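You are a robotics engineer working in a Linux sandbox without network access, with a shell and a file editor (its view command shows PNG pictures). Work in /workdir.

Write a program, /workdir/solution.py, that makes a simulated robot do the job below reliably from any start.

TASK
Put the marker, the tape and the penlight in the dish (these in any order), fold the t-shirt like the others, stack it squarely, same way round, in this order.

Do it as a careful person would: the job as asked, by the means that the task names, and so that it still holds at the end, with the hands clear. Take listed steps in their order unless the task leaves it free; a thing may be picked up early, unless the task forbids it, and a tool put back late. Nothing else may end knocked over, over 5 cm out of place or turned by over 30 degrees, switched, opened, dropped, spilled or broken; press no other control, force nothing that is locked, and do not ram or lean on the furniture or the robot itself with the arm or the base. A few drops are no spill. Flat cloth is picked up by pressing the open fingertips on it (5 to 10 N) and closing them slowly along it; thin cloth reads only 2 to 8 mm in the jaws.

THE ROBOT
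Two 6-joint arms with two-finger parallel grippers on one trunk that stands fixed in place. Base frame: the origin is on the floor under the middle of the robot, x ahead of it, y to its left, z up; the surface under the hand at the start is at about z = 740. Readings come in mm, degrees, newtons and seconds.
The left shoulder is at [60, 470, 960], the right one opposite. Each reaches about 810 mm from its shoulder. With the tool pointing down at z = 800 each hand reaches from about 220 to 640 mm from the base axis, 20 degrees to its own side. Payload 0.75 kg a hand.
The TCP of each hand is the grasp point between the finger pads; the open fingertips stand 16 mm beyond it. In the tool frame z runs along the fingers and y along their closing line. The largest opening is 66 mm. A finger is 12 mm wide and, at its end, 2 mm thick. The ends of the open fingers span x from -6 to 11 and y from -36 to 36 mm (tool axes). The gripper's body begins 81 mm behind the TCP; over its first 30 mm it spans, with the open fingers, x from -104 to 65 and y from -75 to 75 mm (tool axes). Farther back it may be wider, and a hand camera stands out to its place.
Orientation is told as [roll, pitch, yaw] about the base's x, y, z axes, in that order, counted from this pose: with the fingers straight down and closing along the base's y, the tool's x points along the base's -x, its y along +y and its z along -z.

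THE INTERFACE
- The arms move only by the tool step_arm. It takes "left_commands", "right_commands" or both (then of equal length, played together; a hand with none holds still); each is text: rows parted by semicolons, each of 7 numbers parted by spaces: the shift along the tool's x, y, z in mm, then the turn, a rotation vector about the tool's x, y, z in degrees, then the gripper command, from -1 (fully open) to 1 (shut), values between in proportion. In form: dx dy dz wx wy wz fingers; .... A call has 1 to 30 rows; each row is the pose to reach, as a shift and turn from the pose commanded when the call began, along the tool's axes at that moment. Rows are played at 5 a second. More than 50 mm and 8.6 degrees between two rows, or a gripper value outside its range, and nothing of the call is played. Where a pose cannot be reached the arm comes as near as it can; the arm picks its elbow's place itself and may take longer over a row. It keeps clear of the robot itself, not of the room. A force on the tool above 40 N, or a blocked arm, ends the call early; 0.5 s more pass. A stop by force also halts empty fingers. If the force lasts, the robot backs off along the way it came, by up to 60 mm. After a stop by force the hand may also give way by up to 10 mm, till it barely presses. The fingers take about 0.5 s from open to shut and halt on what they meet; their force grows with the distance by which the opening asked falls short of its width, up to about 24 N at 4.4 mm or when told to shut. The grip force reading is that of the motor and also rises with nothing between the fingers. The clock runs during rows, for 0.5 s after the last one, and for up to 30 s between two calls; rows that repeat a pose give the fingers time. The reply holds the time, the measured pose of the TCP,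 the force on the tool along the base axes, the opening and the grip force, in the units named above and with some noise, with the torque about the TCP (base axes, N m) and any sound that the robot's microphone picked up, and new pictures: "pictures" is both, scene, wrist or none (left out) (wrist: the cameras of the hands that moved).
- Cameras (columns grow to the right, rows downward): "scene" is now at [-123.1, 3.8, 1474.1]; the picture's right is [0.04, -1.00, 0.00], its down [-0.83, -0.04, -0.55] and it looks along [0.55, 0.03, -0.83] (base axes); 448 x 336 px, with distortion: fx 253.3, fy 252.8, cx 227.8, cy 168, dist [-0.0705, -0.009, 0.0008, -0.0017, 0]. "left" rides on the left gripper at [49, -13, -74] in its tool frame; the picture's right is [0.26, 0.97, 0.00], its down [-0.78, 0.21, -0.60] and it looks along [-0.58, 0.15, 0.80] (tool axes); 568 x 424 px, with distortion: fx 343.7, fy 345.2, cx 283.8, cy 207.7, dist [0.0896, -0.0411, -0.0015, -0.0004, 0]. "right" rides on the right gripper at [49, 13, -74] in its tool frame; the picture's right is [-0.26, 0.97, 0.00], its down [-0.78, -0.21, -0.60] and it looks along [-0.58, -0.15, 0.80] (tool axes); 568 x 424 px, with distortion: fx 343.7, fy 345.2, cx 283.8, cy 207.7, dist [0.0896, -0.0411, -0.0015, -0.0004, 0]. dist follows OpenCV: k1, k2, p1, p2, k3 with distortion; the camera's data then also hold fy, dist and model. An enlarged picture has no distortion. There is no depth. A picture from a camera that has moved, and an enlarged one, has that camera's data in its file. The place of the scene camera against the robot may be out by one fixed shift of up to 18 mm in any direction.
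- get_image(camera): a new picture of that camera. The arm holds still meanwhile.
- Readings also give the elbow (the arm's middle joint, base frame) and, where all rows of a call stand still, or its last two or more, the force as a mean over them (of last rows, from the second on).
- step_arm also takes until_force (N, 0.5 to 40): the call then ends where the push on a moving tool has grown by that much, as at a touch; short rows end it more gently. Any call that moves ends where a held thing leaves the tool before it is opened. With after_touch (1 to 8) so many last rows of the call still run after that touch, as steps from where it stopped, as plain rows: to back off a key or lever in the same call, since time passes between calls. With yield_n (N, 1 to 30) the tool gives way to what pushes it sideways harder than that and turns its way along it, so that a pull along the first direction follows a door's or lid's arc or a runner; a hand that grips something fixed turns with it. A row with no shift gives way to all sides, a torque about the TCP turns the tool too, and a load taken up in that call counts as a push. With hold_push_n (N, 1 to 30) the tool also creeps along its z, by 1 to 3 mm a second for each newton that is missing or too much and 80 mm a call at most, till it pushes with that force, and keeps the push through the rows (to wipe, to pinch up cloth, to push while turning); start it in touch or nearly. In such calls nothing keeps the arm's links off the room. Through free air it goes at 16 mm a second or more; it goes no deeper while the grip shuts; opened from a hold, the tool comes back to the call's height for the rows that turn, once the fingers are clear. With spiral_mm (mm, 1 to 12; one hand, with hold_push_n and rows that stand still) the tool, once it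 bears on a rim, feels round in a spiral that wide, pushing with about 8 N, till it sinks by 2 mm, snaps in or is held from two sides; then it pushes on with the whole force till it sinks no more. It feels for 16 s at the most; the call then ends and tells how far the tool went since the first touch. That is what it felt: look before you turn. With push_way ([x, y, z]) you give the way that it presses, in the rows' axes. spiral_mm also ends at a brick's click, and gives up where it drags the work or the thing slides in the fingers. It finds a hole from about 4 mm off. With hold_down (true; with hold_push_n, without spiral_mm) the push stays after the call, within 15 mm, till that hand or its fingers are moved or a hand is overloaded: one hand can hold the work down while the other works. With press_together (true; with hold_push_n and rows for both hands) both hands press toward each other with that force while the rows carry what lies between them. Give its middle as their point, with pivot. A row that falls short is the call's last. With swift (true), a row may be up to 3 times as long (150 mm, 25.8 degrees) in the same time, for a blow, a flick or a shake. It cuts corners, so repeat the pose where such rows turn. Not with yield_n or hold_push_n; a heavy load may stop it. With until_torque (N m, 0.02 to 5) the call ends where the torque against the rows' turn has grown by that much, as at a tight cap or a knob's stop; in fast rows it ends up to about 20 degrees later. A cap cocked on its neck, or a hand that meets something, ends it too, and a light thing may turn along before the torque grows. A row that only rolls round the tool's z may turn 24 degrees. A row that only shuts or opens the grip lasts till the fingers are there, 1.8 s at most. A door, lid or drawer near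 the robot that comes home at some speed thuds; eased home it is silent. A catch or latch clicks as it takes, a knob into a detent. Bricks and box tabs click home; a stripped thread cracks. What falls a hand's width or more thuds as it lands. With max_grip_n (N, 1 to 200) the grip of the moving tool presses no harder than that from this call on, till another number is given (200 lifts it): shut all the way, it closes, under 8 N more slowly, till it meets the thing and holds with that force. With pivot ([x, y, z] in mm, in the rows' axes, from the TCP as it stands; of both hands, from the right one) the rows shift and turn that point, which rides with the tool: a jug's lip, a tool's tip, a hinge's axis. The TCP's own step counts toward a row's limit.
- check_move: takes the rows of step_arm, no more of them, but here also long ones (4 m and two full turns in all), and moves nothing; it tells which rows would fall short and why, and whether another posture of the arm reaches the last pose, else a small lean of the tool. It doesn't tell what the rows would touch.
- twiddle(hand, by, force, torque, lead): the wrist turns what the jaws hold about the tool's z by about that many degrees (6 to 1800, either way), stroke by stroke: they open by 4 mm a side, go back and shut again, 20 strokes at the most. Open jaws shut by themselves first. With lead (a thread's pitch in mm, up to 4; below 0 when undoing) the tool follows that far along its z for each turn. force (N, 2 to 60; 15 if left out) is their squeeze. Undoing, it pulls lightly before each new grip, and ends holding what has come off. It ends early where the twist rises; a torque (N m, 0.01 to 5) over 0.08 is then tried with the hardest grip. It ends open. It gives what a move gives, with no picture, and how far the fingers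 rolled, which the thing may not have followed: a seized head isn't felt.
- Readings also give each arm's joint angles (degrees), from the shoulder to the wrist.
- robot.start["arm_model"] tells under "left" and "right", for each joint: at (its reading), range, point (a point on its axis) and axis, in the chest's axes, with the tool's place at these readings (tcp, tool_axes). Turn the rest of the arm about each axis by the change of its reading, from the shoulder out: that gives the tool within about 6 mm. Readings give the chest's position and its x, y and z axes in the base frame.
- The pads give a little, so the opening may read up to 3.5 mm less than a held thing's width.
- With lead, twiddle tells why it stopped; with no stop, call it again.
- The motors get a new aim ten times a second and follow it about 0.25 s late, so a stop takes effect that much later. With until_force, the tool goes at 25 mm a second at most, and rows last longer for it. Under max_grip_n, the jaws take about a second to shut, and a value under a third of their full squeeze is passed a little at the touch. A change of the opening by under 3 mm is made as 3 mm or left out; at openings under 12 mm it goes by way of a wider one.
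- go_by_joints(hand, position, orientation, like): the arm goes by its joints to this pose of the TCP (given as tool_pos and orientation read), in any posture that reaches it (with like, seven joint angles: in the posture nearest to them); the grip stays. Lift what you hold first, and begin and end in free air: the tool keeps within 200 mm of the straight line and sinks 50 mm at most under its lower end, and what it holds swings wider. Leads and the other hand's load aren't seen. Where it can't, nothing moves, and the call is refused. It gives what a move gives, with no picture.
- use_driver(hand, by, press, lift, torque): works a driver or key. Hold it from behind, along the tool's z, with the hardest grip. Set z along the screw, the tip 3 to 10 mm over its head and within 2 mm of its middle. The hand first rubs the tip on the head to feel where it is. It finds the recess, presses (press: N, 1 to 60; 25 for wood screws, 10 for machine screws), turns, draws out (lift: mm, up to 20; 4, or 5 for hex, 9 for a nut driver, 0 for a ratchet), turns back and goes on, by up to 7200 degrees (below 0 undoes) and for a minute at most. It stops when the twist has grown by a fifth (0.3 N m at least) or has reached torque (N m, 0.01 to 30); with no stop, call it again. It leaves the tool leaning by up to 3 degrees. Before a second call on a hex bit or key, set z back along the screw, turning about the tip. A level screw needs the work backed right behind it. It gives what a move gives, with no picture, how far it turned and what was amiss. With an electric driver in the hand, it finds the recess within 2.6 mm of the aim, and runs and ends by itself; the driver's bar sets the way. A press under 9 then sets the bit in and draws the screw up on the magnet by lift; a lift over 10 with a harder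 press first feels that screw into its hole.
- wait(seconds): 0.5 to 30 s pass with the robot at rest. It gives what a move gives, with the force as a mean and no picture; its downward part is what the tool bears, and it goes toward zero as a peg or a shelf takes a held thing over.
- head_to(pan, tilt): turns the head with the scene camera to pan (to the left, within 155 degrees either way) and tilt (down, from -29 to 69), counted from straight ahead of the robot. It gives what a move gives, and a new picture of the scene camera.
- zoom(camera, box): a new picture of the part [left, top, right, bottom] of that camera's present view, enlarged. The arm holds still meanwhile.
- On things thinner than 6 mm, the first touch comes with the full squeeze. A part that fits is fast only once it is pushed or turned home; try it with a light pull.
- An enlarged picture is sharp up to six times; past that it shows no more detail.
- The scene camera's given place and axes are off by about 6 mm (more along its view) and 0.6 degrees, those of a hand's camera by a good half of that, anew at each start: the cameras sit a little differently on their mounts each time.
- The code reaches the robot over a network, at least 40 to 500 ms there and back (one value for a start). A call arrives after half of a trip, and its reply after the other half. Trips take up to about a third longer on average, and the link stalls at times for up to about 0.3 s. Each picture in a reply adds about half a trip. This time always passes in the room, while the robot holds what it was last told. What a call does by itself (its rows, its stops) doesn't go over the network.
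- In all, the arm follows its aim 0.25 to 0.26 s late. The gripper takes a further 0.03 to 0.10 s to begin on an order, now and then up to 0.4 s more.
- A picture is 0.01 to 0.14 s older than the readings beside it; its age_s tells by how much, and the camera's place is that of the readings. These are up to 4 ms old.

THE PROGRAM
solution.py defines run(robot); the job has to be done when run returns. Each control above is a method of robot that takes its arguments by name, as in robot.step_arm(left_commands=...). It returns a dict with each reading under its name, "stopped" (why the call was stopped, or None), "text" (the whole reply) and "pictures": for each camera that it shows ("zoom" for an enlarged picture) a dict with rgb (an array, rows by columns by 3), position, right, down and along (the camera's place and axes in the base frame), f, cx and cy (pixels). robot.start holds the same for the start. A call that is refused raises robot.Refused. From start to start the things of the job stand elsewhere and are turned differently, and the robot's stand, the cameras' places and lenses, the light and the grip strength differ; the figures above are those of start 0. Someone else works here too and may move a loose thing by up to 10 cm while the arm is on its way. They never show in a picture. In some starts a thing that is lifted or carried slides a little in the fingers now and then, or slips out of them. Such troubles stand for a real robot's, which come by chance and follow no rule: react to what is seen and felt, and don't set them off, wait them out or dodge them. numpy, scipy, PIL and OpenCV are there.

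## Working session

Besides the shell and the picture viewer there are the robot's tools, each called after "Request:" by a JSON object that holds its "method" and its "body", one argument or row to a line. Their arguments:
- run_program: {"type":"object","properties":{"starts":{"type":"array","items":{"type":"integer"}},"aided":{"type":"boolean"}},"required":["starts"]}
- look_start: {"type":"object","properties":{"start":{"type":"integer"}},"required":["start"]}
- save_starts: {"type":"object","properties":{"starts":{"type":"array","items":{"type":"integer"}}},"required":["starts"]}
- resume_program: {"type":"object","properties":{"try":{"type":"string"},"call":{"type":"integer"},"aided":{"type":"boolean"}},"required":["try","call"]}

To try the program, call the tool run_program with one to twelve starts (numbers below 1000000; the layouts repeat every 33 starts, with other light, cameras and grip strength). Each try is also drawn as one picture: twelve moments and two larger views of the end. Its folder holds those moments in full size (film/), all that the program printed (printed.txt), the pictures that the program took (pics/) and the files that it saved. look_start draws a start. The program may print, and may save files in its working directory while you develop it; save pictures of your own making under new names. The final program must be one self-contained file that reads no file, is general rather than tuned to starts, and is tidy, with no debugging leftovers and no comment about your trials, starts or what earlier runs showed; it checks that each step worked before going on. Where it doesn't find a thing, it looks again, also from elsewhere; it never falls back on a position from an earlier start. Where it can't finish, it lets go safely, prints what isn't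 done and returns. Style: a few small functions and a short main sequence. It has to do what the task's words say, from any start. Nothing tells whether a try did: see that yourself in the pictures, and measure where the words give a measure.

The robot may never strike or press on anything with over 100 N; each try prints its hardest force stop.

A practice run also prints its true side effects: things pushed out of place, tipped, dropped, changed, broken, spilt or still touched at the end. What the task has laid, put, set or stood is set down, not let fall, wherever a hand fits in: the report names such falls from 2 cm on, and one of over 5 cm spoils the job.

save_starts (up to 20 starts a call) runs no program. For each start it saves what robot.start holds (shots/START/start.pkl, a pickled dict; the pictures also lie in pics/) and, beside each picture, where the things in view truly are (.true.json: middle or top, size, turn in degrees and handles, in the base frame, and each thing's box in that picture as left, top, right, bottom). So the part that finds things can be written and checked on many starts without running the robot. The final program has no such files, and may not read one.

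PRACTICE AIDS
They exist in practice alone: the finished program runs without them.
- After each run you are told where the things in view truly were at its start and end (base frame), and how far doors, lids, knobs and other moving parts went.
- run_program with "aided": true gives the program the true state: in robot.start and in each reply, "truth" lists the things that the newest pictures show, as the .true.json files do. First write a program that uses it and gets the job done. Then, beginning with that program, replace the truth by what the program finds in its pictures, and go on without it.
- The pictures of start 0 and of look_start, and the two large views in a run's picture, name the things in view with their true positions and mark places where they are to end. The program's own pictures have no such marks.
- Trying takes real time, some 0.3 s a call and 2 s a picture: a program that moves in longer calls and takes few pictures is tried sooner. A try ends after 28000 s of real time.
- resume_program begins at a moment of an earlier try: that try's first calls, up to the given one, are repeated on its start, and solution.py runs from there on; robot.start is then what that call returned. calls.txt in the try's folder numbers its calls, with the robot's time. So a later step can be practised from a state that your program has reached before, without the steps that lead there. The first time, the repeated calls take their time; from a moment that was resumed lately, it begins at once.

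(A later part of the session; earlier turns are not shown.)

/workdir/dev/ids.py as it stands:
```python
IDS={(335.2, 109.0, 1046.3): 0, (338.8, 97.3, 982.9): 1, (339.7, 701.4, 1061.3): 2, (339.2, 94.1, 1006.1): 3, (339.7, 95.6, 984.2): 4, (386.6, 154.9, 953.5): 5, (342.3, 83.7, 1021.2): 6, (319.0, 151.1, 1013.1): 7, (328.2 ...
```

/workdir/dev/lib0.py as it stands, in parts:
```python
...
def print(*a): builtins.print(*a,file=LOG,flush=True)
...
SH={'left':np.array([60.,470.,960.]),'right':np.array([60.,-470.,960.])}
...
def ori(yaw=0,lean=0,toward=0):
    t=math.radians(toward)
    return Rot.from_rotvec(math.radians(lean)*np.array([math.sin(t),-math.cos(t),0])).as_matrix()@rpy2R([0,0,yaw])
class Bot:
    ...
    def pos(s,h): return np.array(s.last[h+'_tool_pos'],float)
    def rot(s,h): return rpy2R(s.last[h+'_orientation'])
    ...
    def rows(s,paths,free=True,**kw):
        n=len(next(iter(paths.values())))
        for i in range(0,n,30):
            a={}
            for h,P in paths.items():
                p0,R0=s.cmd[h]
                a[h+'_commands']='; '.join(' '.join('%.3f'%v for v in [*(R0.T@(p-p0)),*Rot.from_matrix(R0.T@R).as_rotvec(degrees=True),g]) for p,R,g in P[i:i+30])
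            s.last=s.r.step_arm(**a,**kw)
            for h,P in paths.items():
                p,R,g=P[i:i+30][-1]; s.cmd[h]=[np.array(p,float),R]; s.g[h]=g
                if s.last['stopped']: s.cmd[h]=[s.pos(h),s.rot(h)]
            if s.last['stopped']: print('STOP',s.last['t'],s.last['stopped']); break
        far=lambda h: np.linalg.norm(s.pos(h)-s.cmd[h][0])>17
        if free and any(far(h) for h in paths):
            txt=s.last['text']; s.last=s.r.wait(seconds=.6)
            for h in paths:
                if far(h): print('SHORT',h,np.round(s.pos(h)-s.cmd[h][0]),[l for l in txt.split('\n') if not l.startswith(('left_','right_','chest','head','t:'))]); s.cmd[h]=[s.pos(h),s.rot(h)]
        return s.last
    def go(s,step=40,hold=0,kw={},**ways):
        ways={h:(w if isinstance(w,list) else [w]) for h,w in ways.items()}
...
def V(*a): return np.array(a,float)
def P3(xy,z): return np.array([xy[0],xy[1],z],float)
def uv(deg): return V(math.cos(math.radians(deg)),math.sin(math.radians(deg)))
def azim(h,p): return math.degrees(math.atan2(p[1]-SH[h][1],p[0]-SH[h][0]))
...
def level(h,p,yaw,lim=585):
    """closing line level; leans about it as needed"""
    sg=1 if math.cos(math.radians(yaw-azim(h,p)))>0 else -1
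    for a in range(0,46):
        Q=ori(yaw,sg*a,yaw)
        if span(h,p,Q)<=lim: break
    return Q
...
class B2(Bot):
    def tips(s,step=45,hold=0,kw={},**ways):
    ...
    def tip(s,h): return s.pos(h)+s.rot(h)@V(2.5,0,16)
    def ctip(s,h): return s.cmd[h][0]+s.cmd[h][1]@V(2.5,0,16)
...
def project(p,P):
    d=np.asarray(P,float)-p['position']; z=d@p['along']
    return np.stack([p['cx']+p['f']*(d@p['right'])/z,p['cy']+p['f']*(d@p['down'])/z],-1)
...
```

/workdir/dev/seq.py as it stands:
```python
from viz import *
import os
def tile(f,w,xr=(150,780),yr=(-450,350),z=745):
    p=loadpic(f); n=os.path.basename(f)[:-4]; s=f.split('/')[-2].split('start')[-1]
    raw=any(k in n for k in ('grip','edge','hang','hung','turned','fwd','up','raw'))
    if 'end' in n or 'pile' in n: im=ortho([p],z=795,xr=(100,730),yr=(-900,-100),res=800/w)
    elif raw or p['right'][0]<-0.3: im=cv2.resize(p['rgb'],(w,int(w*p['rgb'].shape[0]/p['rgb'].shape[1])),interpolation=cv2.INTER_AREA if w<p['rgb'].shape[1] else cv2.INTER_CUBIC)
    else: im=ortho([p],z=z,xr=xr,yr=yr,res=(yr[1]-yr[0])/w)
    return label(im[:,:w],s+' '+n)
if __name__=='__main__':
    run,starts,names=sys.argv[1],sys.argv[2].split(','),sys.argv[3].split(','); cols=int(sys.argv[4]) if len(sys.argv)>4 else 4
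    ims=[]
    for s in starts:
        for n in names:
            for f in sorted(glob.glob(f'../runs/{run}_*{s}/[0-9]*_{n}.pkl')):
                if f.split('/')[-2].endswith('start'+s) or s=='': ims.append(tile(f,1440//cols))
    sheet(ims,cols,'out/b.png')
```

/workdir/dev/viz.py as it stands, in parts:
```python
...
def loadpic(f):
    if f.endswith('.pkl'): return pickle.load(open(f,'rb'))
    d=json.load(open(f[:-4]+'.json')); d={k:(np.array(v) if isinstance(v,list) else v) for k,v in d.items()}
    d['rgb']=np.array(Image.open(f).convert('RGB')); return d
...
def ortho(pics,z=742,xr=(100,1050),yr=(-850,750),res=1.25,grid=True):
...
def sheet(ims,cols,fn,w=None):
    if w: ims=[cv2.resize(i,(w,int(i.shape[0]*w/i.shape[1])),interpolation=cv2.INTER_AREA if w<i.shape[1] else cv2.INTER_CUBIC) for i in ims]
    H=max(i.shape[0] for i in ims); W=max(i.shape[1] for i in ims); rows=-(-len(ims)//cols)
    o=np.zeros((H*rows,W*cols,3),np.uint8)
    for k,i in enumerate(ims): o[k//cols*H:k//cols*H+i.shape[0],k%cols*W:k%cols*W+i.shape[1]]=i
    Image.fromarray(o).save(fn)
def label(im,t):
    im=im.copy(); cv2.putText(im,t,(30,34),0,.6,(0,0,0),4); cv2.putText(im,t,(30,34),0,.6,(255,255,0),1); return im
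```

Request:
{"method": "run_program", "body": {
  "starts": [0,1,5,8,9,10,11,21,25],
  "aided": true
}}

```text
start 0: the program ran to its end; ended at 149 s after 79 calls; force stops 0; side effects: none; picture: runs/011_start0/film.png
truly, at the start (base frame, mm): marker middle [273.0, -326.0, 751.0], turned -13.0 degrees; dish top [314.0, 303.0, 744.0], turned -106.0 degrees; tape middle [431.0, -345.0, 753.0], turned -73.0 degrees; penlight middle [623.0, 333.0, 749.0], turned 114.0 degrees; work t-shirt middle [490.0, -58.0, 750.0], its own corners (two of the hem, then the upper outer ends) [[252.0, -292.0, 742.0], [181.0, 175.0, 750.0], [569.0, 280.0, 747.0], [679.0, -398.0, 744.0]], the middle of its top edge [723.0, -59.0, 742.0], 73% lying open; dish middle [314.0, 303.0, 755.0], turned -106.0 degrees
truly, at the end (base frame, mm): marker middle [675.0, -640.0, 749.0], turned -18.0 degrees; dish top [330.0, 392.0, 744.0], turned -91.0 degrees; tape middle [649.0, -535.0, 753.0], turned -180.0 degrees; penlight middle [336.0, 374.0, 753.0], turned -167.0 degrees; work t-shirt middle [360.0, -593.0, 795.0], its own corners (two of the hem, then the upper outer ends) [[389.0, -511.0, 789.0], [420.0, -679.0, 788.0], [413.0, -559.0, 800.0], [374.0, -548.0, 780.0]], the middle of its top edge [507.0, -587.0, 781.0], 25% lying open; dish middle [330.0, 392.0, 755.0], turned -91.0 degrees

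start 1: the program ran to its end; ended at 158 s after 83 calls; force stops 0; side effects: none; picture: runs/011_start1/film.png
truly, at the start (base frame, mm): marker middle [333.0, -344.0, 751.0], turned 27.0 degrees; dish top [308.0, 309.0, 744.0], turned -91.0 degrees; tape middle [462.0, -349.0, 753.0], turned -96.0 degrees; penlight middle [543.0, 386.0, 749.0], turned -2.0 degrees; work t-shirt middle [490.0, -58.0, 750.0], its own corners (two of the hem, then the upper outer ends) [[252.0, -292.0, 742.0], [181.0, 175.0, 750.0], [569.0, 280.0, 747.0], [679.0, -398.0, 744.0]], the middle of its top edge [723.0, -59.0, 742.0], 73% lying open; dish middle [308.0, 309.0, 755.0], turned -91.0 degrees
truly, at the end (base frame, mm): marker middle [337.0, -357.0, 749.0], turned 24.0 degrees; tape middle [646.0, -539.0, 753.0], turned 179.0 degrees; penlight middle [314.0, 369.0, 753.0], turned 1.0 degrees; work t-shirt middle [374.0, -590.0, 795.0], its own corners (two of the hem, then the upper outer ends) [[399.0, -510.0, 793.0], [436.0, -700.0, 796.0], [394.0, -568.0, 797.0], [373.0, -559.0, 780.0]], the middle of its top edge [545.0, -573.0, 781.0], 28% lying open; dish middle [312.0, 391.0, 755.0], turned -90.0 degrees

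start 5: the program ran to its end; ended at 144 s after 88 calls; force stops 0; side effects: none; picture: runs/011_start5/film.png
truly, at the start (base frame, mm): marker middle [279.0, -356.0, 751.0], turned 4.0 degrees; dish top [315.0, 272.0, 744.0], turned -83.0 degrees; tape middle [470.0, -362.0, 753.0], turned -109.0 degrees; penlight middle [568.0, 382.0, 749.0], turned -2.0 degrees; work t-shirt middle [490.0, -58.0, 750.0], its own corners (two of the hem, then the upper outer ends) [[252.0, -292.0, 742.0], [181.0, 175.0, 750.0], [569.0, 280.0, 747.0], [679.0, -398.0, 744.0]], the middle of its top edge [723.0, -59.0, 742.0], 73% lying open; dish middle [315.0, 272.0, 755.0], turned -83.0 degrees
truly, at the end (base frame, mm): marker middle [679.0, -630.0, 751.0], turned -19.0 degrees; tape middle [651.0, -534.0, 753.0], turned 180.0 degrees; penlight middle [315.0, 374.0, 753.0], turned -3.0 degrees; work t-shirt middle [384.0, -140.0, 752.0], its own corners (two of the hem, then the upper outer ends) [[410.0, -299.0, 754.0], [438.0, -20.0, 760.0], [374.0, -48.0, 791.0], [443.0, -438.0, 748.0]], the middle of its top edge [568.0, -97.0, 742.0], 40% lying open; dish middle [312.0, 392.0, 755.0], turned -87.0 degrees

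start 8: the program ran to its end; ended at 148 s after 79 calls; force stops 0; side effects: crew tee is still touched; picture: runs/011_start8/film.png
truly, at the start (base frame, mm): marker middle [296.0, -342.0, 751.0], turned -32.0 degrees; dish top [356.0, 277.0, 744.0], turned -100.0 degrees; tape middle [476.0, -343.0, 753.0], turned -84.0 degrees; penlight middle [559.0, 372.0, 749.0], turned -119.0 degrees; work t-shirt middle [490.0, -58.0, 750.0], its own corners (two of the hem, then the upper outer ends) [[252.0, -292.0, 742.0], [181.0, 175.0, 750.0], [569.0, 280.0, 747.0], [679.0, -398.0, 744.0]], the middle of its top edge [723.0, -59.0, 742.0], 73% lying open; dish middle [356.0, 277.0, 755.0], turned -100.0 degrees
truly, at the end (base frame, mm): marker middle [675.0, -628.0, 751.0], turned -17.0 degrees; dish top [368.0, 393.0, 744.0], turned -88.0 degrees; tape middle [649.0, -535.0, 753.0], turned 179.0 degrees; penlight middle [377.0, 380.0, 753.0], turned -166.0 degrees; work t-shirt middle [330.0, -499.0, 783.0], its own corners (two of the hem, then the upper outer ends) [[385.0, -454.0, 781.0], [237.0, -306.0, 748.0], [364.0, -650.0, 780.0], [326.0, -514.0, 785.0]], the middle of its top edge [492.0, -494.0, 781.0], 26% lying open; dish middle [368.0, 393.0, 755.0], turned -88.0 degrees

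start 9: the program ran to its end; ended at 176 s after 84 calls; force stops 0; side effects: none; picture: runs/011_start9/film.png
truly, at the start (base frame, mm): marker middle [306.0, -332.0, 751.0], turned -23.0 degrees; dish top [313.0, 294.0, 744.0], turned -98.0 degrees; tape middle [469.0, -342.0, 753.0], turned -92.0 degrees; penlight middle [603.0, 339.0, 749.0], turned 177.0 degrees; work t-shirt middle [490.0, -58.0, 750.0], its own corners (two of the hem, then the upper outer ends) [[252.0, -292.0, 742.0], [181.0, 175.0, 750.0], [569.0, 280.0, 747.0], [679.0, -398.0, 744.0]], the middle of its top edge [723.0, -59.0, 742.0], 73% lying open; dish middle [313.0, 294.0, 755.0], turned -98.0 degrees
truly, at the end (base frame, mm): marker middle [679.0, -631.0, 751.0], turned -19.0 degrees; dish top [328.0, 394.0, 744.0], turned -86.0 degrees; tape middle [651.0, -537.0, 753.0], turned 180.0 degrees; penlight middle [336.0, 372.0, 753.0], turned -166.0 degrees; work t-shirt middle [369.0, -578.0, 797.0], its own corners (two of the hem, then the upper outer ends) [[393.0, -503.0, 794.0], [425.0, -676.0, 812.0], [354.0, -692.0, 780.0], [368.0, -537.0, 787.0]], the middle of its top edge [491.0, -543.0, 781.0], 27% lying open; dish middle [328.0, 394.0, 755.0], turned -86.0 degrees

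start 10: the program ran to its end; ended at 132 s after 72 calls; force stops 0; side effects: none; picture: runs/011_start10/film.png
truly, at the start (base frame, mm): marker middle [321.0, -360.0, 751.0], turned -7.0 degrees; dish top [308.0, 309.0, 744.0], turned -90.0 degrees; tape middle [455.0, -359.0, 753.0], turned -78.0 degrees; penlight middle [507.0, 360.0, 749.0], turned 9.0 degrees; work t-shirt middle [490.0, -58.0, 750.0], its own corners (two of the hem, then the upper outer ends) [[252.0, -292.0, 742.0], [181.0, 175.0, 750.0], [569.0, 280.0, 747.0], [679.0, -398.0, 744.0]], the middle of its top edge [723.0, -59.0, 742.0], 73% lying open; dish middle [308.0, 309.0, 755.0], turned -90.0 degrees; folded t-shirt middle [382.0, -586.0, 769.0], turned -89.0 degrees; folded t-shirt middle [400.0, -593.0, 749.0], turned -91.0 degrees
truly, at the end (base frame, mm): marker middle [309.0, -423.0, 749.0], turned -49.0 degrees; dish top [305.0, 469.0, 744.0], turned -91.0 degrees; tape middle [649.0, -541.0, 753.0], turned -180.0 degrees; penlight middle [309.0, 450.0, 753.0], turned -1.0 degrees; work t-shirt middle [402.0, -563.0, 775.0], its own corners (two of the hem, then the upper outer ends) [[385.0, -521.0, 772.0], [401.0, -448.0, 746.0], [408.0, -328.0, 745.0], [363.0, -562.0, 760.0]], the middle of its top edge [564.0, -571.0, 772.0], 27% lying open; dish middle [305.0, 469.0, 755.0], turned -91.0 degrees

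start 11: the program ran to its end; ended at 140 s after 70 calls; force stops 0; side effects: none; picture: runs/011_start11/film.png
truly, at the start (base frame, mm): marker middle [270.0, -320.0, 751.0], turned 10.0 degrees; dish top [323.0, 278.0, 744.0], turned -99.0 degrees; tape middle [450.0, -333.0, 753.0], turned -97.0 degrees; penlight middle [519.0, 427.0, 749.0], turned 70.0 degrees; work t-shirt middle [490.0, -58.0, 750.0], its own corners (two of the hem, then the upper outer ends) [[252.0, -292.0, 742.0], [181.0, 175.0, 750.0], [569.0, 280.0, 747.0], [679.0, -398.0, 744.0]], the middle of its top edge [723.0, -59.0, 742.0], 73% lying open; dish middle [323.0, 278.0, 755.0], turned -99.0 degrees
truly, at the end (base frame, mm): marker middle [676.0, -631.0, 751.0], turned -20.0 degrees; dish top [328.0, 470.0, 744.0], turned -94.0 degrees; tape middle [451.0, -377.0, 753.0], turned -74.0 degrees; work t-shirt middle [364.0, -575.0, 794.0], its own corners (two of the hem, then the upper outer ends) [[378.0, -650.0, 789.0], [346.0, -560.0, 790.0], [444.0, -439.0, 771.0], [445.0, -524.0, 791.0]], the middle of its top edge [502.0, -666.0, 800.0], 23% lying open; dish middle [328.0, 470.0, 755.0], turned -94.0 degrees

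start 21: the program ran to its end; ended at 131 s after 69 calls; force stops 2, the hardest at 51 N; side effects: none; picture: runs/011_start21/film.png
truly, at the start (base frame, mm): marker middle [312.0, -365.0, 751.0], turned 13.0 degrees; dish top [324.0, 351.0, 744.0], turned -91.0 degrees; tape middle [426.0, -337.0, 753.0], turned -95.0 degrees; penlight middle [521.0, 339.0, 749.0], turned 162.0 degrees; work t-shirt middle [490.0, -58.0, 750.0], its own corners (two of the hem, then the upper outer ends) [[252.0, -292.0, 742.0], [181.0, 175.0, 750.0], [569.0, 280.0, 747.0], [679.0, -398.0, 744.0]], the middle of its top edge [723.0, -59.0, 742.0], 73% lying open; dish middle [324.0, 351.0, 755.0], turned -91.0 degrees
truly, at the end (base frame, mm): marker middle [303.0, -378.0, 751.0], turned -1.0 degrees; tape middle [665.0, -638.0, 753.0], turned -178.0 degrees; penlight middle [319.0, 480.0, 753.0], turned 172.0 degrees; work t-shirt middle [401.0, 324.0, 763.0], its own corners (two of the hem, then the upper outer ends) [[428.0, 322.0, 768.0], [462.0, 367.0, 760.0], [447.0, 473.0, 741.0], [402.0, 448.0, 787.0]], the middle of its top edge [544.0, 193.0, 753.0], 21% lying open; dish middle [319.0, 500.0, 755.0], turned -96.0 degrees

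start 25: the program ran to its end; ended at 133 s after 64 calls; force stops 0; side effects: none; picture: runs/011_start25/film.png
truly, at the start (base frame, mm): marker middle [290.0, -348.0, 751.0], turned -24.0 degrees; dish top [303.0, 329.0, 744.0], turned -79.0 degrees; tape middle [474.0, -357.0, 753.0], turned -89.0 degrees; penlight middle [563.0, 376.0, 749.0], turned 133.0 degrees; work t-shirt middle [490.0, -58.0, 750.0], its own corners (two of the hem, then the upper outer ends) [[252.0, -292.0, 742.0], [181.0, 175.0, 750.0], [569.0, 280.0, 747.0], [679.0, -398.0, 744.0]], the middle of its top edge [723.0, -59.0, 742.0], 73% lying open; dish middle [303.0, 329.0, 755.0], turned -79.0 degrees
truly, at the end (base frame, mm): marker middle [677.0, -635.0, 751.0], turned -24.0 degrees; tape middle [655.0, -539.0, 753.0], turned -179.0 degrees; penlight middle [287.0, 477.0, 753.0], turned 170.0 degrees; work t-shirt middle [404.0, 220.0, 757.0], its own corners (two of the hem, then the upper outer ends) [[455.0, 163.0, 775.0], [429.0, 288.0, 761.0], [482.0, 420.0, 747.0], [401.0, 370.0, 747.0]], the middle of its top edge [567.0, 110.0, 745.0], 26% lying open; dish middle [287.0, 495.0, 755.0], turned -89.0 degrees
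```

```bash
cd /workdir; grep "SHORT\|STOP" runs/011_*/log.txt | cut -c9-330 | head -14; cd dev; python3 - <<'EOF'
from seq import *
ims=[]
for s in (0,1,9,8):
    for n in ('half','flap','dragged','end','end2'):
        f=glob.glob(f'../runs/011_start{s}/*_{n}.pkl')[0]; p=loadpic(f)
        im=ortho([p],z=805,xr=(160,620),yr=(-820,-360),res=460/288) if 'end' in n else ortho([p],z=750,xr=(170,650),yr=((-700,-100) if n=='dragged' else (-430,300)),res=(600 if n=='dragged' else 730)/288)
        ims.append(label(im[:,:288],f'{s} {n}'))
sheet(ims,5,'out/b.png')
EOF
```

```text
_start0/log.txt:SHORT right [ -5.   4. -22.] ["right joints allow a turn about the tool's z of: [180.0, -160.0]"]
_start0/log.txt:SHORT right [ 8. -1. 23.] ["right joints allow a turn about the tool's z of: [160.0, -180.0]"]
_start0/log.txt:SHORT right [ -4.   1. -20.] ["right joints allow a turn about the tool's z of: [160.0, -180.0]"]
_start0/log.txt:SHORT left [ -2.  -0. -30.] ['left hand out of reach, approached as far as the arm can: row 2 (row 2: joint 2 at its end (1 is at the shoulder); short by 5.0 mm and 0.0 degrees)', "left joints allow a turn about the tool's z of: [210.0, -130.0]", "right joints allow a turn about the tool's z of: [150.0, -
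_start0/log.txt:SHORT right [ -4.  -3. -31.] ['left hand out of reach, approached as far as the arm can: row 2 (row 2: joint 2 at its end (1 is at the shoulder); short by 5.0 mm and 0.0 degrees)', "left joints allow a turn about the tool's z of: [210.0, -130.0]", "right joints allow a turn about the tool's z of: [150.0, 
_start1/log.txt:SHORT right [ -5.   5. -23.] ["right joints allow a turn about the tool's z of: [180.0, -160.0]"]
_start1/log.txt:STOP 25.6 stopped in row 3 (right hand): the held thing left the tool; the commanded pose is now the measured one
_start1/log.txt:SHORT right [-29.  24.  -8.] ['right hand out of reach, approached as far as the arm can: row 10 (row 10: joint 2 at its end (1 is at the shoulder); short by 34.0 mm and 0.0 degrees)', "right joints allow a turn about the tool's z of: [210.0, -130.0]"]
_start10/log.txt:SHORT right [ -5.   3. -21.] ["right joints allow a turn about the tool's z of: [180.0, -160.0]"]
_start10/log.txt:STOP 25.2 stopped in row 3 (right hand): the held thing left the tool; the commanded pose is now the measured one
_start10/log.txt:SHORT right [-31.  23. -18.] ['right hand out of reach, approached as far as the arm can: row 10 (row 10: joint 2 at its end (1 is at the shoulder); short by 35.0 mm and 0.0 degrees)', "right joints allow a turn about the tool's z of: [180.0, -170.0]"]
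_start10/log.txt:SHORT right [ -3.  -4. -32.] ['right hand out of reach, approached as far as the arm can: row 3 (row 3: joint 2 at its end (1 is at the shoulder); short by 28.0 mm and 0.0 degrees)', "left joints allow a turn about the tool's z of: [0.0, 0.0]", "right joints allow a turn about the tool's z of: [140.0, -2
_start10/log.txt:SHORT right [-3. -1. 23.] ["left joints allow a turn about the tool's z of: [170.0, -170.0]", "right joints allow a turn about the tool's z of: [110.0, -230.0]"]
_start10/log.txt:SHORT right [ 5.  3. 17.] ["left joints allow a turn about the tool's z of: [150.0, -190.0]", "right joints allow a turn about the tool's z of: [100.0, -240.0]"]
```

View /workdir/dev/out/b.png

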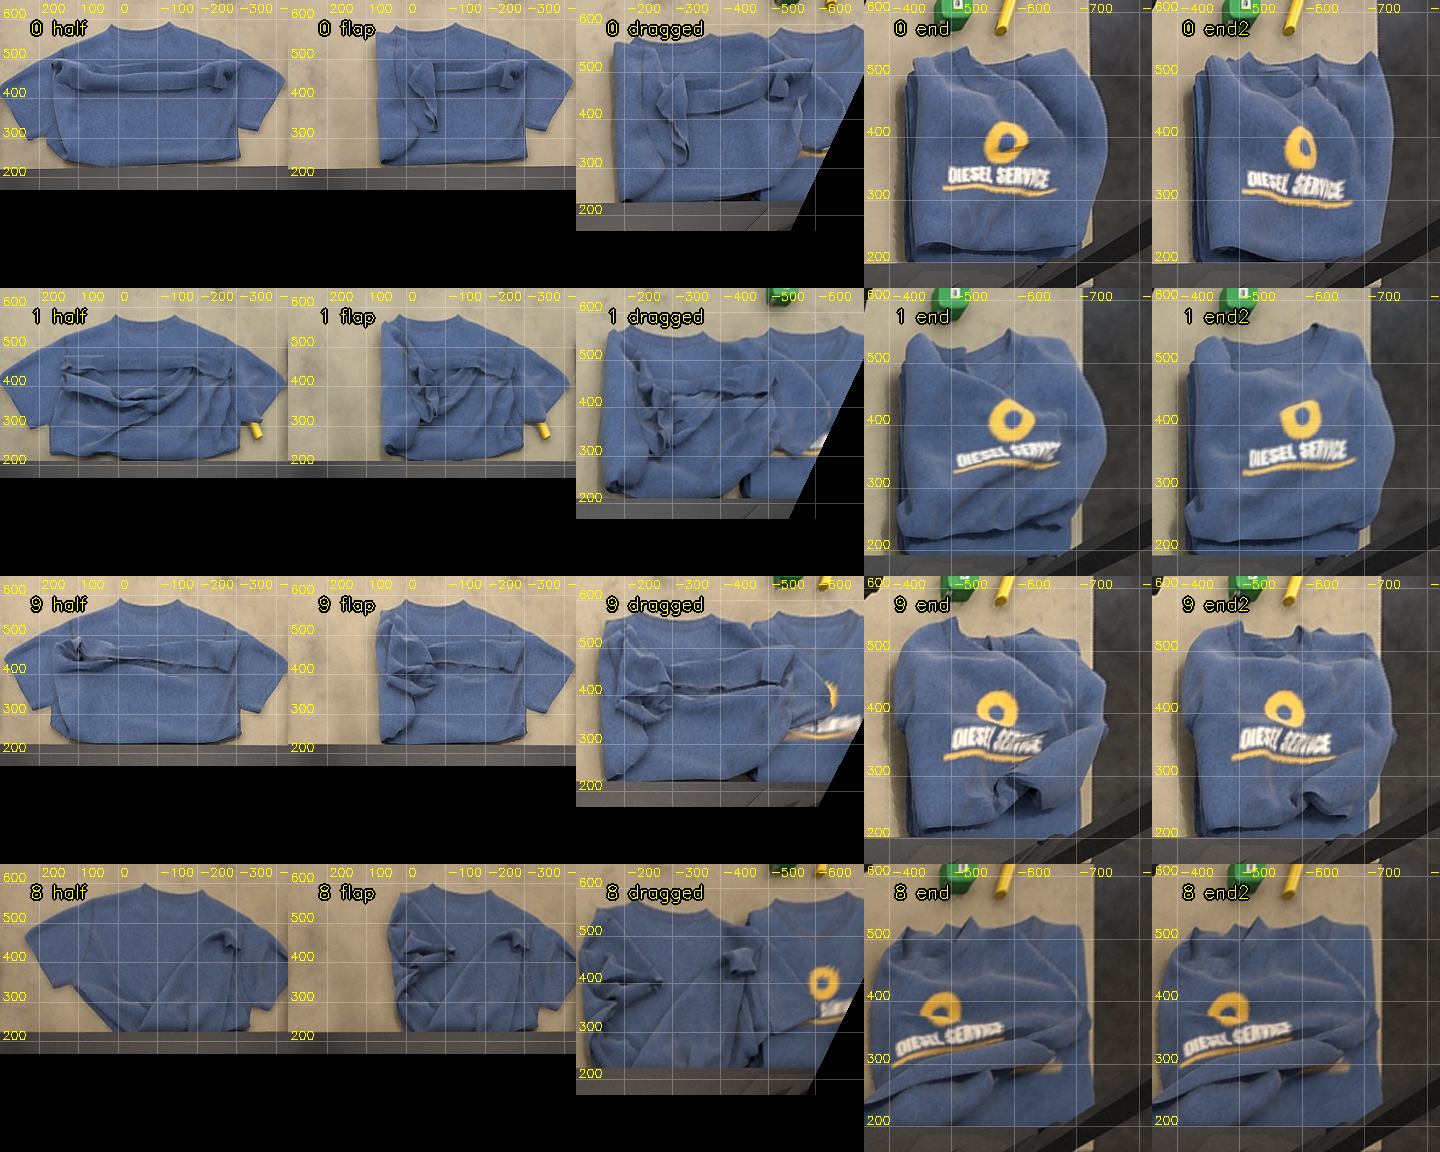

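```bash
cd /workdir/dev; python3 - <<'EOF'
from seq import *
ims=[]
for s in (10,11):
    for n in ('flap','rawhung','rawlaid','flipped','rawclimb','end'):
        f=glob.glob(f'../runs/011_start{s}/*_{n}.pkl')[0]; p=loadpic(f); ims.append(label(p['rgb'],f'{s} {n}'))
for s in (21,25):
    for n in ('flap','flipped'):
        f=glob.glob(f'../runs/011_start{s}/*_{n}.pkl')[0]; p=loadpic(f); ims.append(label(p['rgb'],f'{s} {n}'))
sheet(ims,4,'out/b.png',w=360)
EOF
cd ..; for s in 5 8; do grep "^down\|^shut\|^over.*p=\|STOP" runs/011_start$s/log.txt | cut -c1-135 | head -12; echo; done;  grep "^end" runs/011_start0/log.txt; grep SHORT runs/011_start0/log.txt | cut -c1-50; cat runs/011_start0/calls.txt | sed -n 4,14p | tr '\n' ' '
```

```text
down t=50.5 l p=[213.1, 121.3, 757.9] err=[ 3.9 -3.   6.4] o=[-1.0, 17.1, 7.7] F=[1.2, 0.3, 9.5] w=24.0 g=0.1 stop=None
down t=50.5 r p=[269.0, -234.8, 756.6] err=[12.5 -3.8  7.9] o=[-1.0, 15.8, 7.5] F=[1.3, -0.2, 12.8] w=23.8 g=0.0 stop=None
shut t=51.5 l p=[213.2, 120.0, 757.8] err=[ 4.  -4.3  7.4] o=[-1.2, 17.2, 7.9] F=[0.2, 0.2, 10.2] w=1.4 g=32.9 stop=None
shut t=51.5 r p=[268.2, -233.5, 756.5] err=[11.7 -2.5  7.4] o=[-0.8, 15.8, 7.6] F=[1.6, 0.9, 11.1] w=4.6 g=5.3 stop=None
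over t=59.6 l p=[452.0, 114.5, 812.6] err=[0.3 1.  4.7] o=[-7.1, 27.4, -3.3] F=[-13.6, 9.1, 1.0] w=1.7 g=33.1 stop=None
over t=59.6 r p=[456.7, -243.1, 812.8] err=[ 3.5 -7.1  6.1] o=[-1.8, 33.4, -1.2] F=[-9.7, -4.7, 0.6] w=2.4 g=33.4 stop=None
down t=70.1 l p=[379.5, 234.2, 758.0] err=[ 4.3 -3.8 11.8] o=[-1.2, -1.2, 1.5] F=[-1.1, 1.0, 16.6] w=23.8 g=0.4 stop=None
shut t=71.5 l p=[379.0, 234.7, 758.1] err=[ 3.8 -3.3  7.6] o=[-1.0, -1.1, 1.4] F=[1.1, -1.3, 9.1] w=1.4 g=33.2 stop=None
down t=85.3 r p=[389.9, -365.0, 757.8] err=[11.2 -3.1 15.3] o=[-0.5, -2.2, 0.9] F=[0.1, -0.9, 12.2] w=24.0 g=0.0 stop=None
shut t=86.3 r p=[387.4, -364.6, 758.0] err=[ 8.7 -2.7  7.7] o=[-0.7, -1.6, 1.0] F=[4.1, 2.1, -1.2] w=0.0 g=25.5 stop=None
down t=104.8 r p=[378.7, 66.6, 767.5] err=[12.5 -4.3 12.7] o=[4.7, -16.7, -2.6] F=[-6.6, -10.7, 16.3] w=49.4 g=1.3 stop=None
shut t=106.3 r p=[381.8, 66.7, 767.9] err=[15.6 -4.2  7.9] o=[4.9, -16.9, -3.3] F=[3.2, 4.6, 11.2] w=8.6 g=32.8 stop=None

down t=53.8 l p=[213.0, 121.7, 756.7] err=[ 4.4 -3.4  7.1] o=[-0.9, 17.3, 7.7] F=[0.4, 0.1, 8.0] w=23.6 g=0.1 stop=None
down t=53.8 r p=[270.6, -234.1, 758.0] err=[10.9 -4.6  8.4] o=[-1.2, 15.8, 7.7] F=[2.2, -0.9, 13.5] w=23.4 g=0.2 stop=None
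shut t=59.7 l p=[212.8, 122.2, 755.6] err=[ 4.2 -2.9  6.4] o=[-0.8, 17.4, 7.9] F=[-1.5, 1.8, 7.7] w=0.0 g=26.0 stop=None
shut t=59.7 r p=[269.9, -233.1, 758.2] err=[10.2 -3.6  7.7] o=[-1.0, 15.8, 7.7] F=[0.3, -1.0, 11.2] w=4.9 g=4.6 stop=None
over t=68.5 l p=[434.4, 116.3, 846.2] err=[-1.8  3.4 -1.2] o=[-4.4, 30.9, -2.0] F=[-13.0, 10.1, 1.3] w=0.0 g=25.8 stop=None
over t=68.5 r p=[438.4, -242.7, 853.5] err=[ 1.3 -6.7  6.8] o=[-1.7, 33.2, -0.9] F=[-9.7, -4.9, -0.1] w=2.1 g=33.5 stop=None
down t=79.5 l p=[422.9, 170.5, 757.8] err=[ 4.1 -5.2 10.1] o=[-0.8, -1.2, -6.2] F=[0.2, -0.2, 11.4] w=23.9 g=0.1 stop=None
shut t=81.1 l p=[423.1, 170.0, 757.9] err=[ 4.3 -5.7  7.6] o=[-0.9, -1.2, -6.2] F=[1.9, -1.2, 9.3] w=1.3 g=33.0 stop=None
down t=94.7 r p=[356.3, -421.0, 758.4] err=[10.8  6.4 14. ] o=[1.3, -1.7, -6.3] F=[-2.4, 0.2, 24.4] w=23.2 g=0.0 stop=None
shut t=95.7 r p=[356.0, -421.5, 758.9] err=[10.5  5.9  8. ] o=[1.3, -1.7, -6.4] F=[3.7, 0.3, 5.3] w=2.1 g=4.7 stop=None
down t=109.4 r p=[378.8, -141.3, 764.4] err=[ 8.2  6.6 15.9] o=[-19.2, -1.3, 0.3] F=[2.3, 4.6, 12.0] w=49.4 g=0.0 stop=None
shut t=111.0 r p=[377.1, -144.5, 763.4] err=[6.5 3.4 6.9] o=[-19.9, -1.0, -0.2] F=[-0.8, 0.1, 0.2] w=5.5 g=19.8 stop=None

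end t=118.9 real=1309 {'own_corners': [[391.0, -510.0, 789.0], [426.0, -675.0, 786.0], [414.0, -558.0, 801.0], [374.0, -548.0, 780.0]], 'neck': [479.0, -551.0, 784.0], 'top_z': 836.0, 'corners': [[223.0, -447.0, 793.0], [212.0, -682.0, 815.0], [503.0, -699.0, 786.0], [534.0, -449.0, 785.0]]}
end2 t=149.1 real=1901 {'own_corners': [[389.0, -511.0, 789.0], [420.0, -679.0, 788.0], [413.0, -559.0, 800.0], [374.0, -548.0, 780.0]], 'neck': [507.0, -587.0, 781.0], 'top_z': 833.0, 'corners': [[522.0, -452.0, 791.0], [217.0, -457.0, 796.0], [197.0, -707.0, 797.0], [495.0, -714.0, 782.0]]}
SHORT right [ -5.   4. -22.] ["right joints allow 
SHORT right [ 8. -1. 23.] ["right joints allow a t
SHORT right [ -4.   1. -20.] ["right joints allow 
SHORT left [ -2.  -0. -30.] ['left hand out of rea
SHORT right [ -4.  -3. -31.] ['left hand out of re
4 7.7 s step_arm 5 9.7 s step_arm 6 13.9 s step_arm 7 15.4 s step_arm 8 16.4 s step_arm 9 17.6 s wait 10 20.7 s step_arm 11 23.1 s step_arm 12 27.1 s step_arm 13 28.3 s wait 14 30.0 s step_arm 
```

View /workdir/dev/out/b.png

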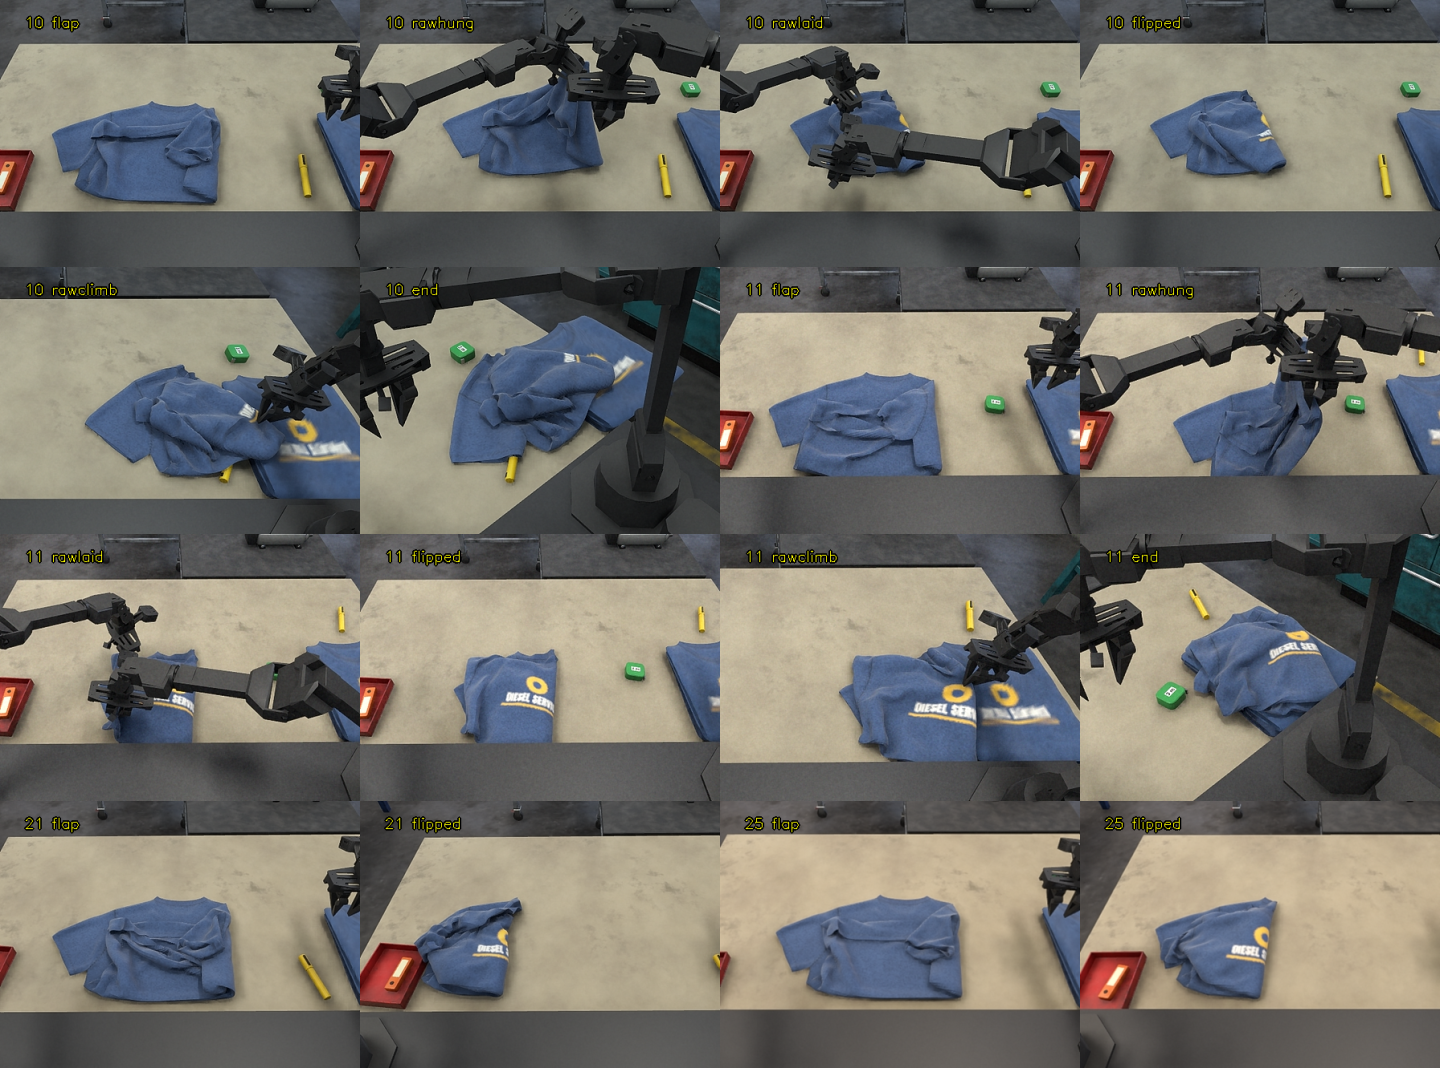

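```bash
cd /workdir; python3 - <<'EOF'
s=open('dev/lib0.py').read()
a=s.index("        far=lambda h"); b=s.index("        return s.last\n    def go")
s=s[:a]+"""        for h in paths:
            if h+' hand out of reach' in s.last['text'] and np.linalg.norm(s.pos(h)-s.cmd[h][0])>17: print('SHORT',h,np.round(s.pos(h)-s.cmd[h][0])); s.cmd[h]=[s.pos(h),s.rot(h)]
"""+s[b:]
open('dev/lib0.py','w').write(s)
EOF
cat > dev/d1.py <<'EOF'
def run(robot):
    b=B2(robot); b.T=time.time()
    b.tips(step=49,**{h:[(P3(b.ctip(h),1000),),(V(300,sg*560,1080),ori(0),1)] for h,sg in (('left',1),('right',-1))})
    r=robot.head_to(pan=-8,tilt=50); sc=r['pictures']['scene']; D={'scene':sc,'truth':r['truth'],'tips':[],'wrist':[]}
    def zoom(pts):
        q=project(sc,np.array(pts,float)); lo=np.maximum(q.min(0),0); hi=np.minimum(q.max(0),[448,336])
        return robot.zoom(camera='scene',box=[int(lo[0]),int(lo[1]),int(hi[0])+0,int(hi[1])+0])['pictures']['zoom']
    def area(x0,x1,y0,y1): return zoom([(x,y,z) for x in (x0,x1) for y in (y0,y1) for z in (740,790)])
    D['all']=area(180,900,-800,560); D['L']=area(180,780,100,560); D['M']=area(180,880,-470,380); D['R']=area(180,720,-800,-200)
    for pl,pr in (((330,300,820),(330,-600,830)),((560,300,800),(560,-680,830)),((560,60,820),(560,-350,820)),((330,60,820),(330,-250,820))):
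        b.tips(step=49,left=[(V(*pl)+V(0,0,40),ori(0)),(V(*pl),)],right=[(V(*pr)+V(0,0,40),ori(0)),(V(*pr),)])
        for h in SH:
            t=b.tip(h); c=project(sc,t); box=[int(c[0]-38),int(c[1]-32),int(c[0]+38),int(c[1]+25)]; box=[max(box[0],0),box[1],min(box[2],448),box[3]]
            D['tips'].append((h,b.pos(h),b.rot(h),robot.zoom(camera='scene',box=box)['pictures']['zoom']))
    T={t['name']:t for t in D['truth'] if 'centre' in t}
    for n,h in (('penlight','left'),('tape','right'),('marker','right'),('dish','left')):
        if n not in T: continue
        t=T[n]; c=V(*t['centre']); yaw=((t['yaw'] if n!='dish' else 0)-azim(h,c)+90)%180-90+azim(h,c); R=level(h,c,yaw)
        for back,z in ((45,830),(15,800)):
            q=P3(c[:2]-back*uv(yaw),z); q[0]=max(q[0],250)
            b.tips(step=49,**{h:[(q+V(0,0,30),R,-1),(q,)]}); D['wrist'].append((n,h,b.pos(h),b.rot(h),robot.get_image(camera=h)['pictures'][h]))
        b.tips(**{h:(q+V(0,0,70),)})
    pickle.dump(D,open('data.pkl','wb'))
EOF
cat dev/lib0.py dev/ids.py dev/d1.py > solution.py
```

```text
(no output)
```

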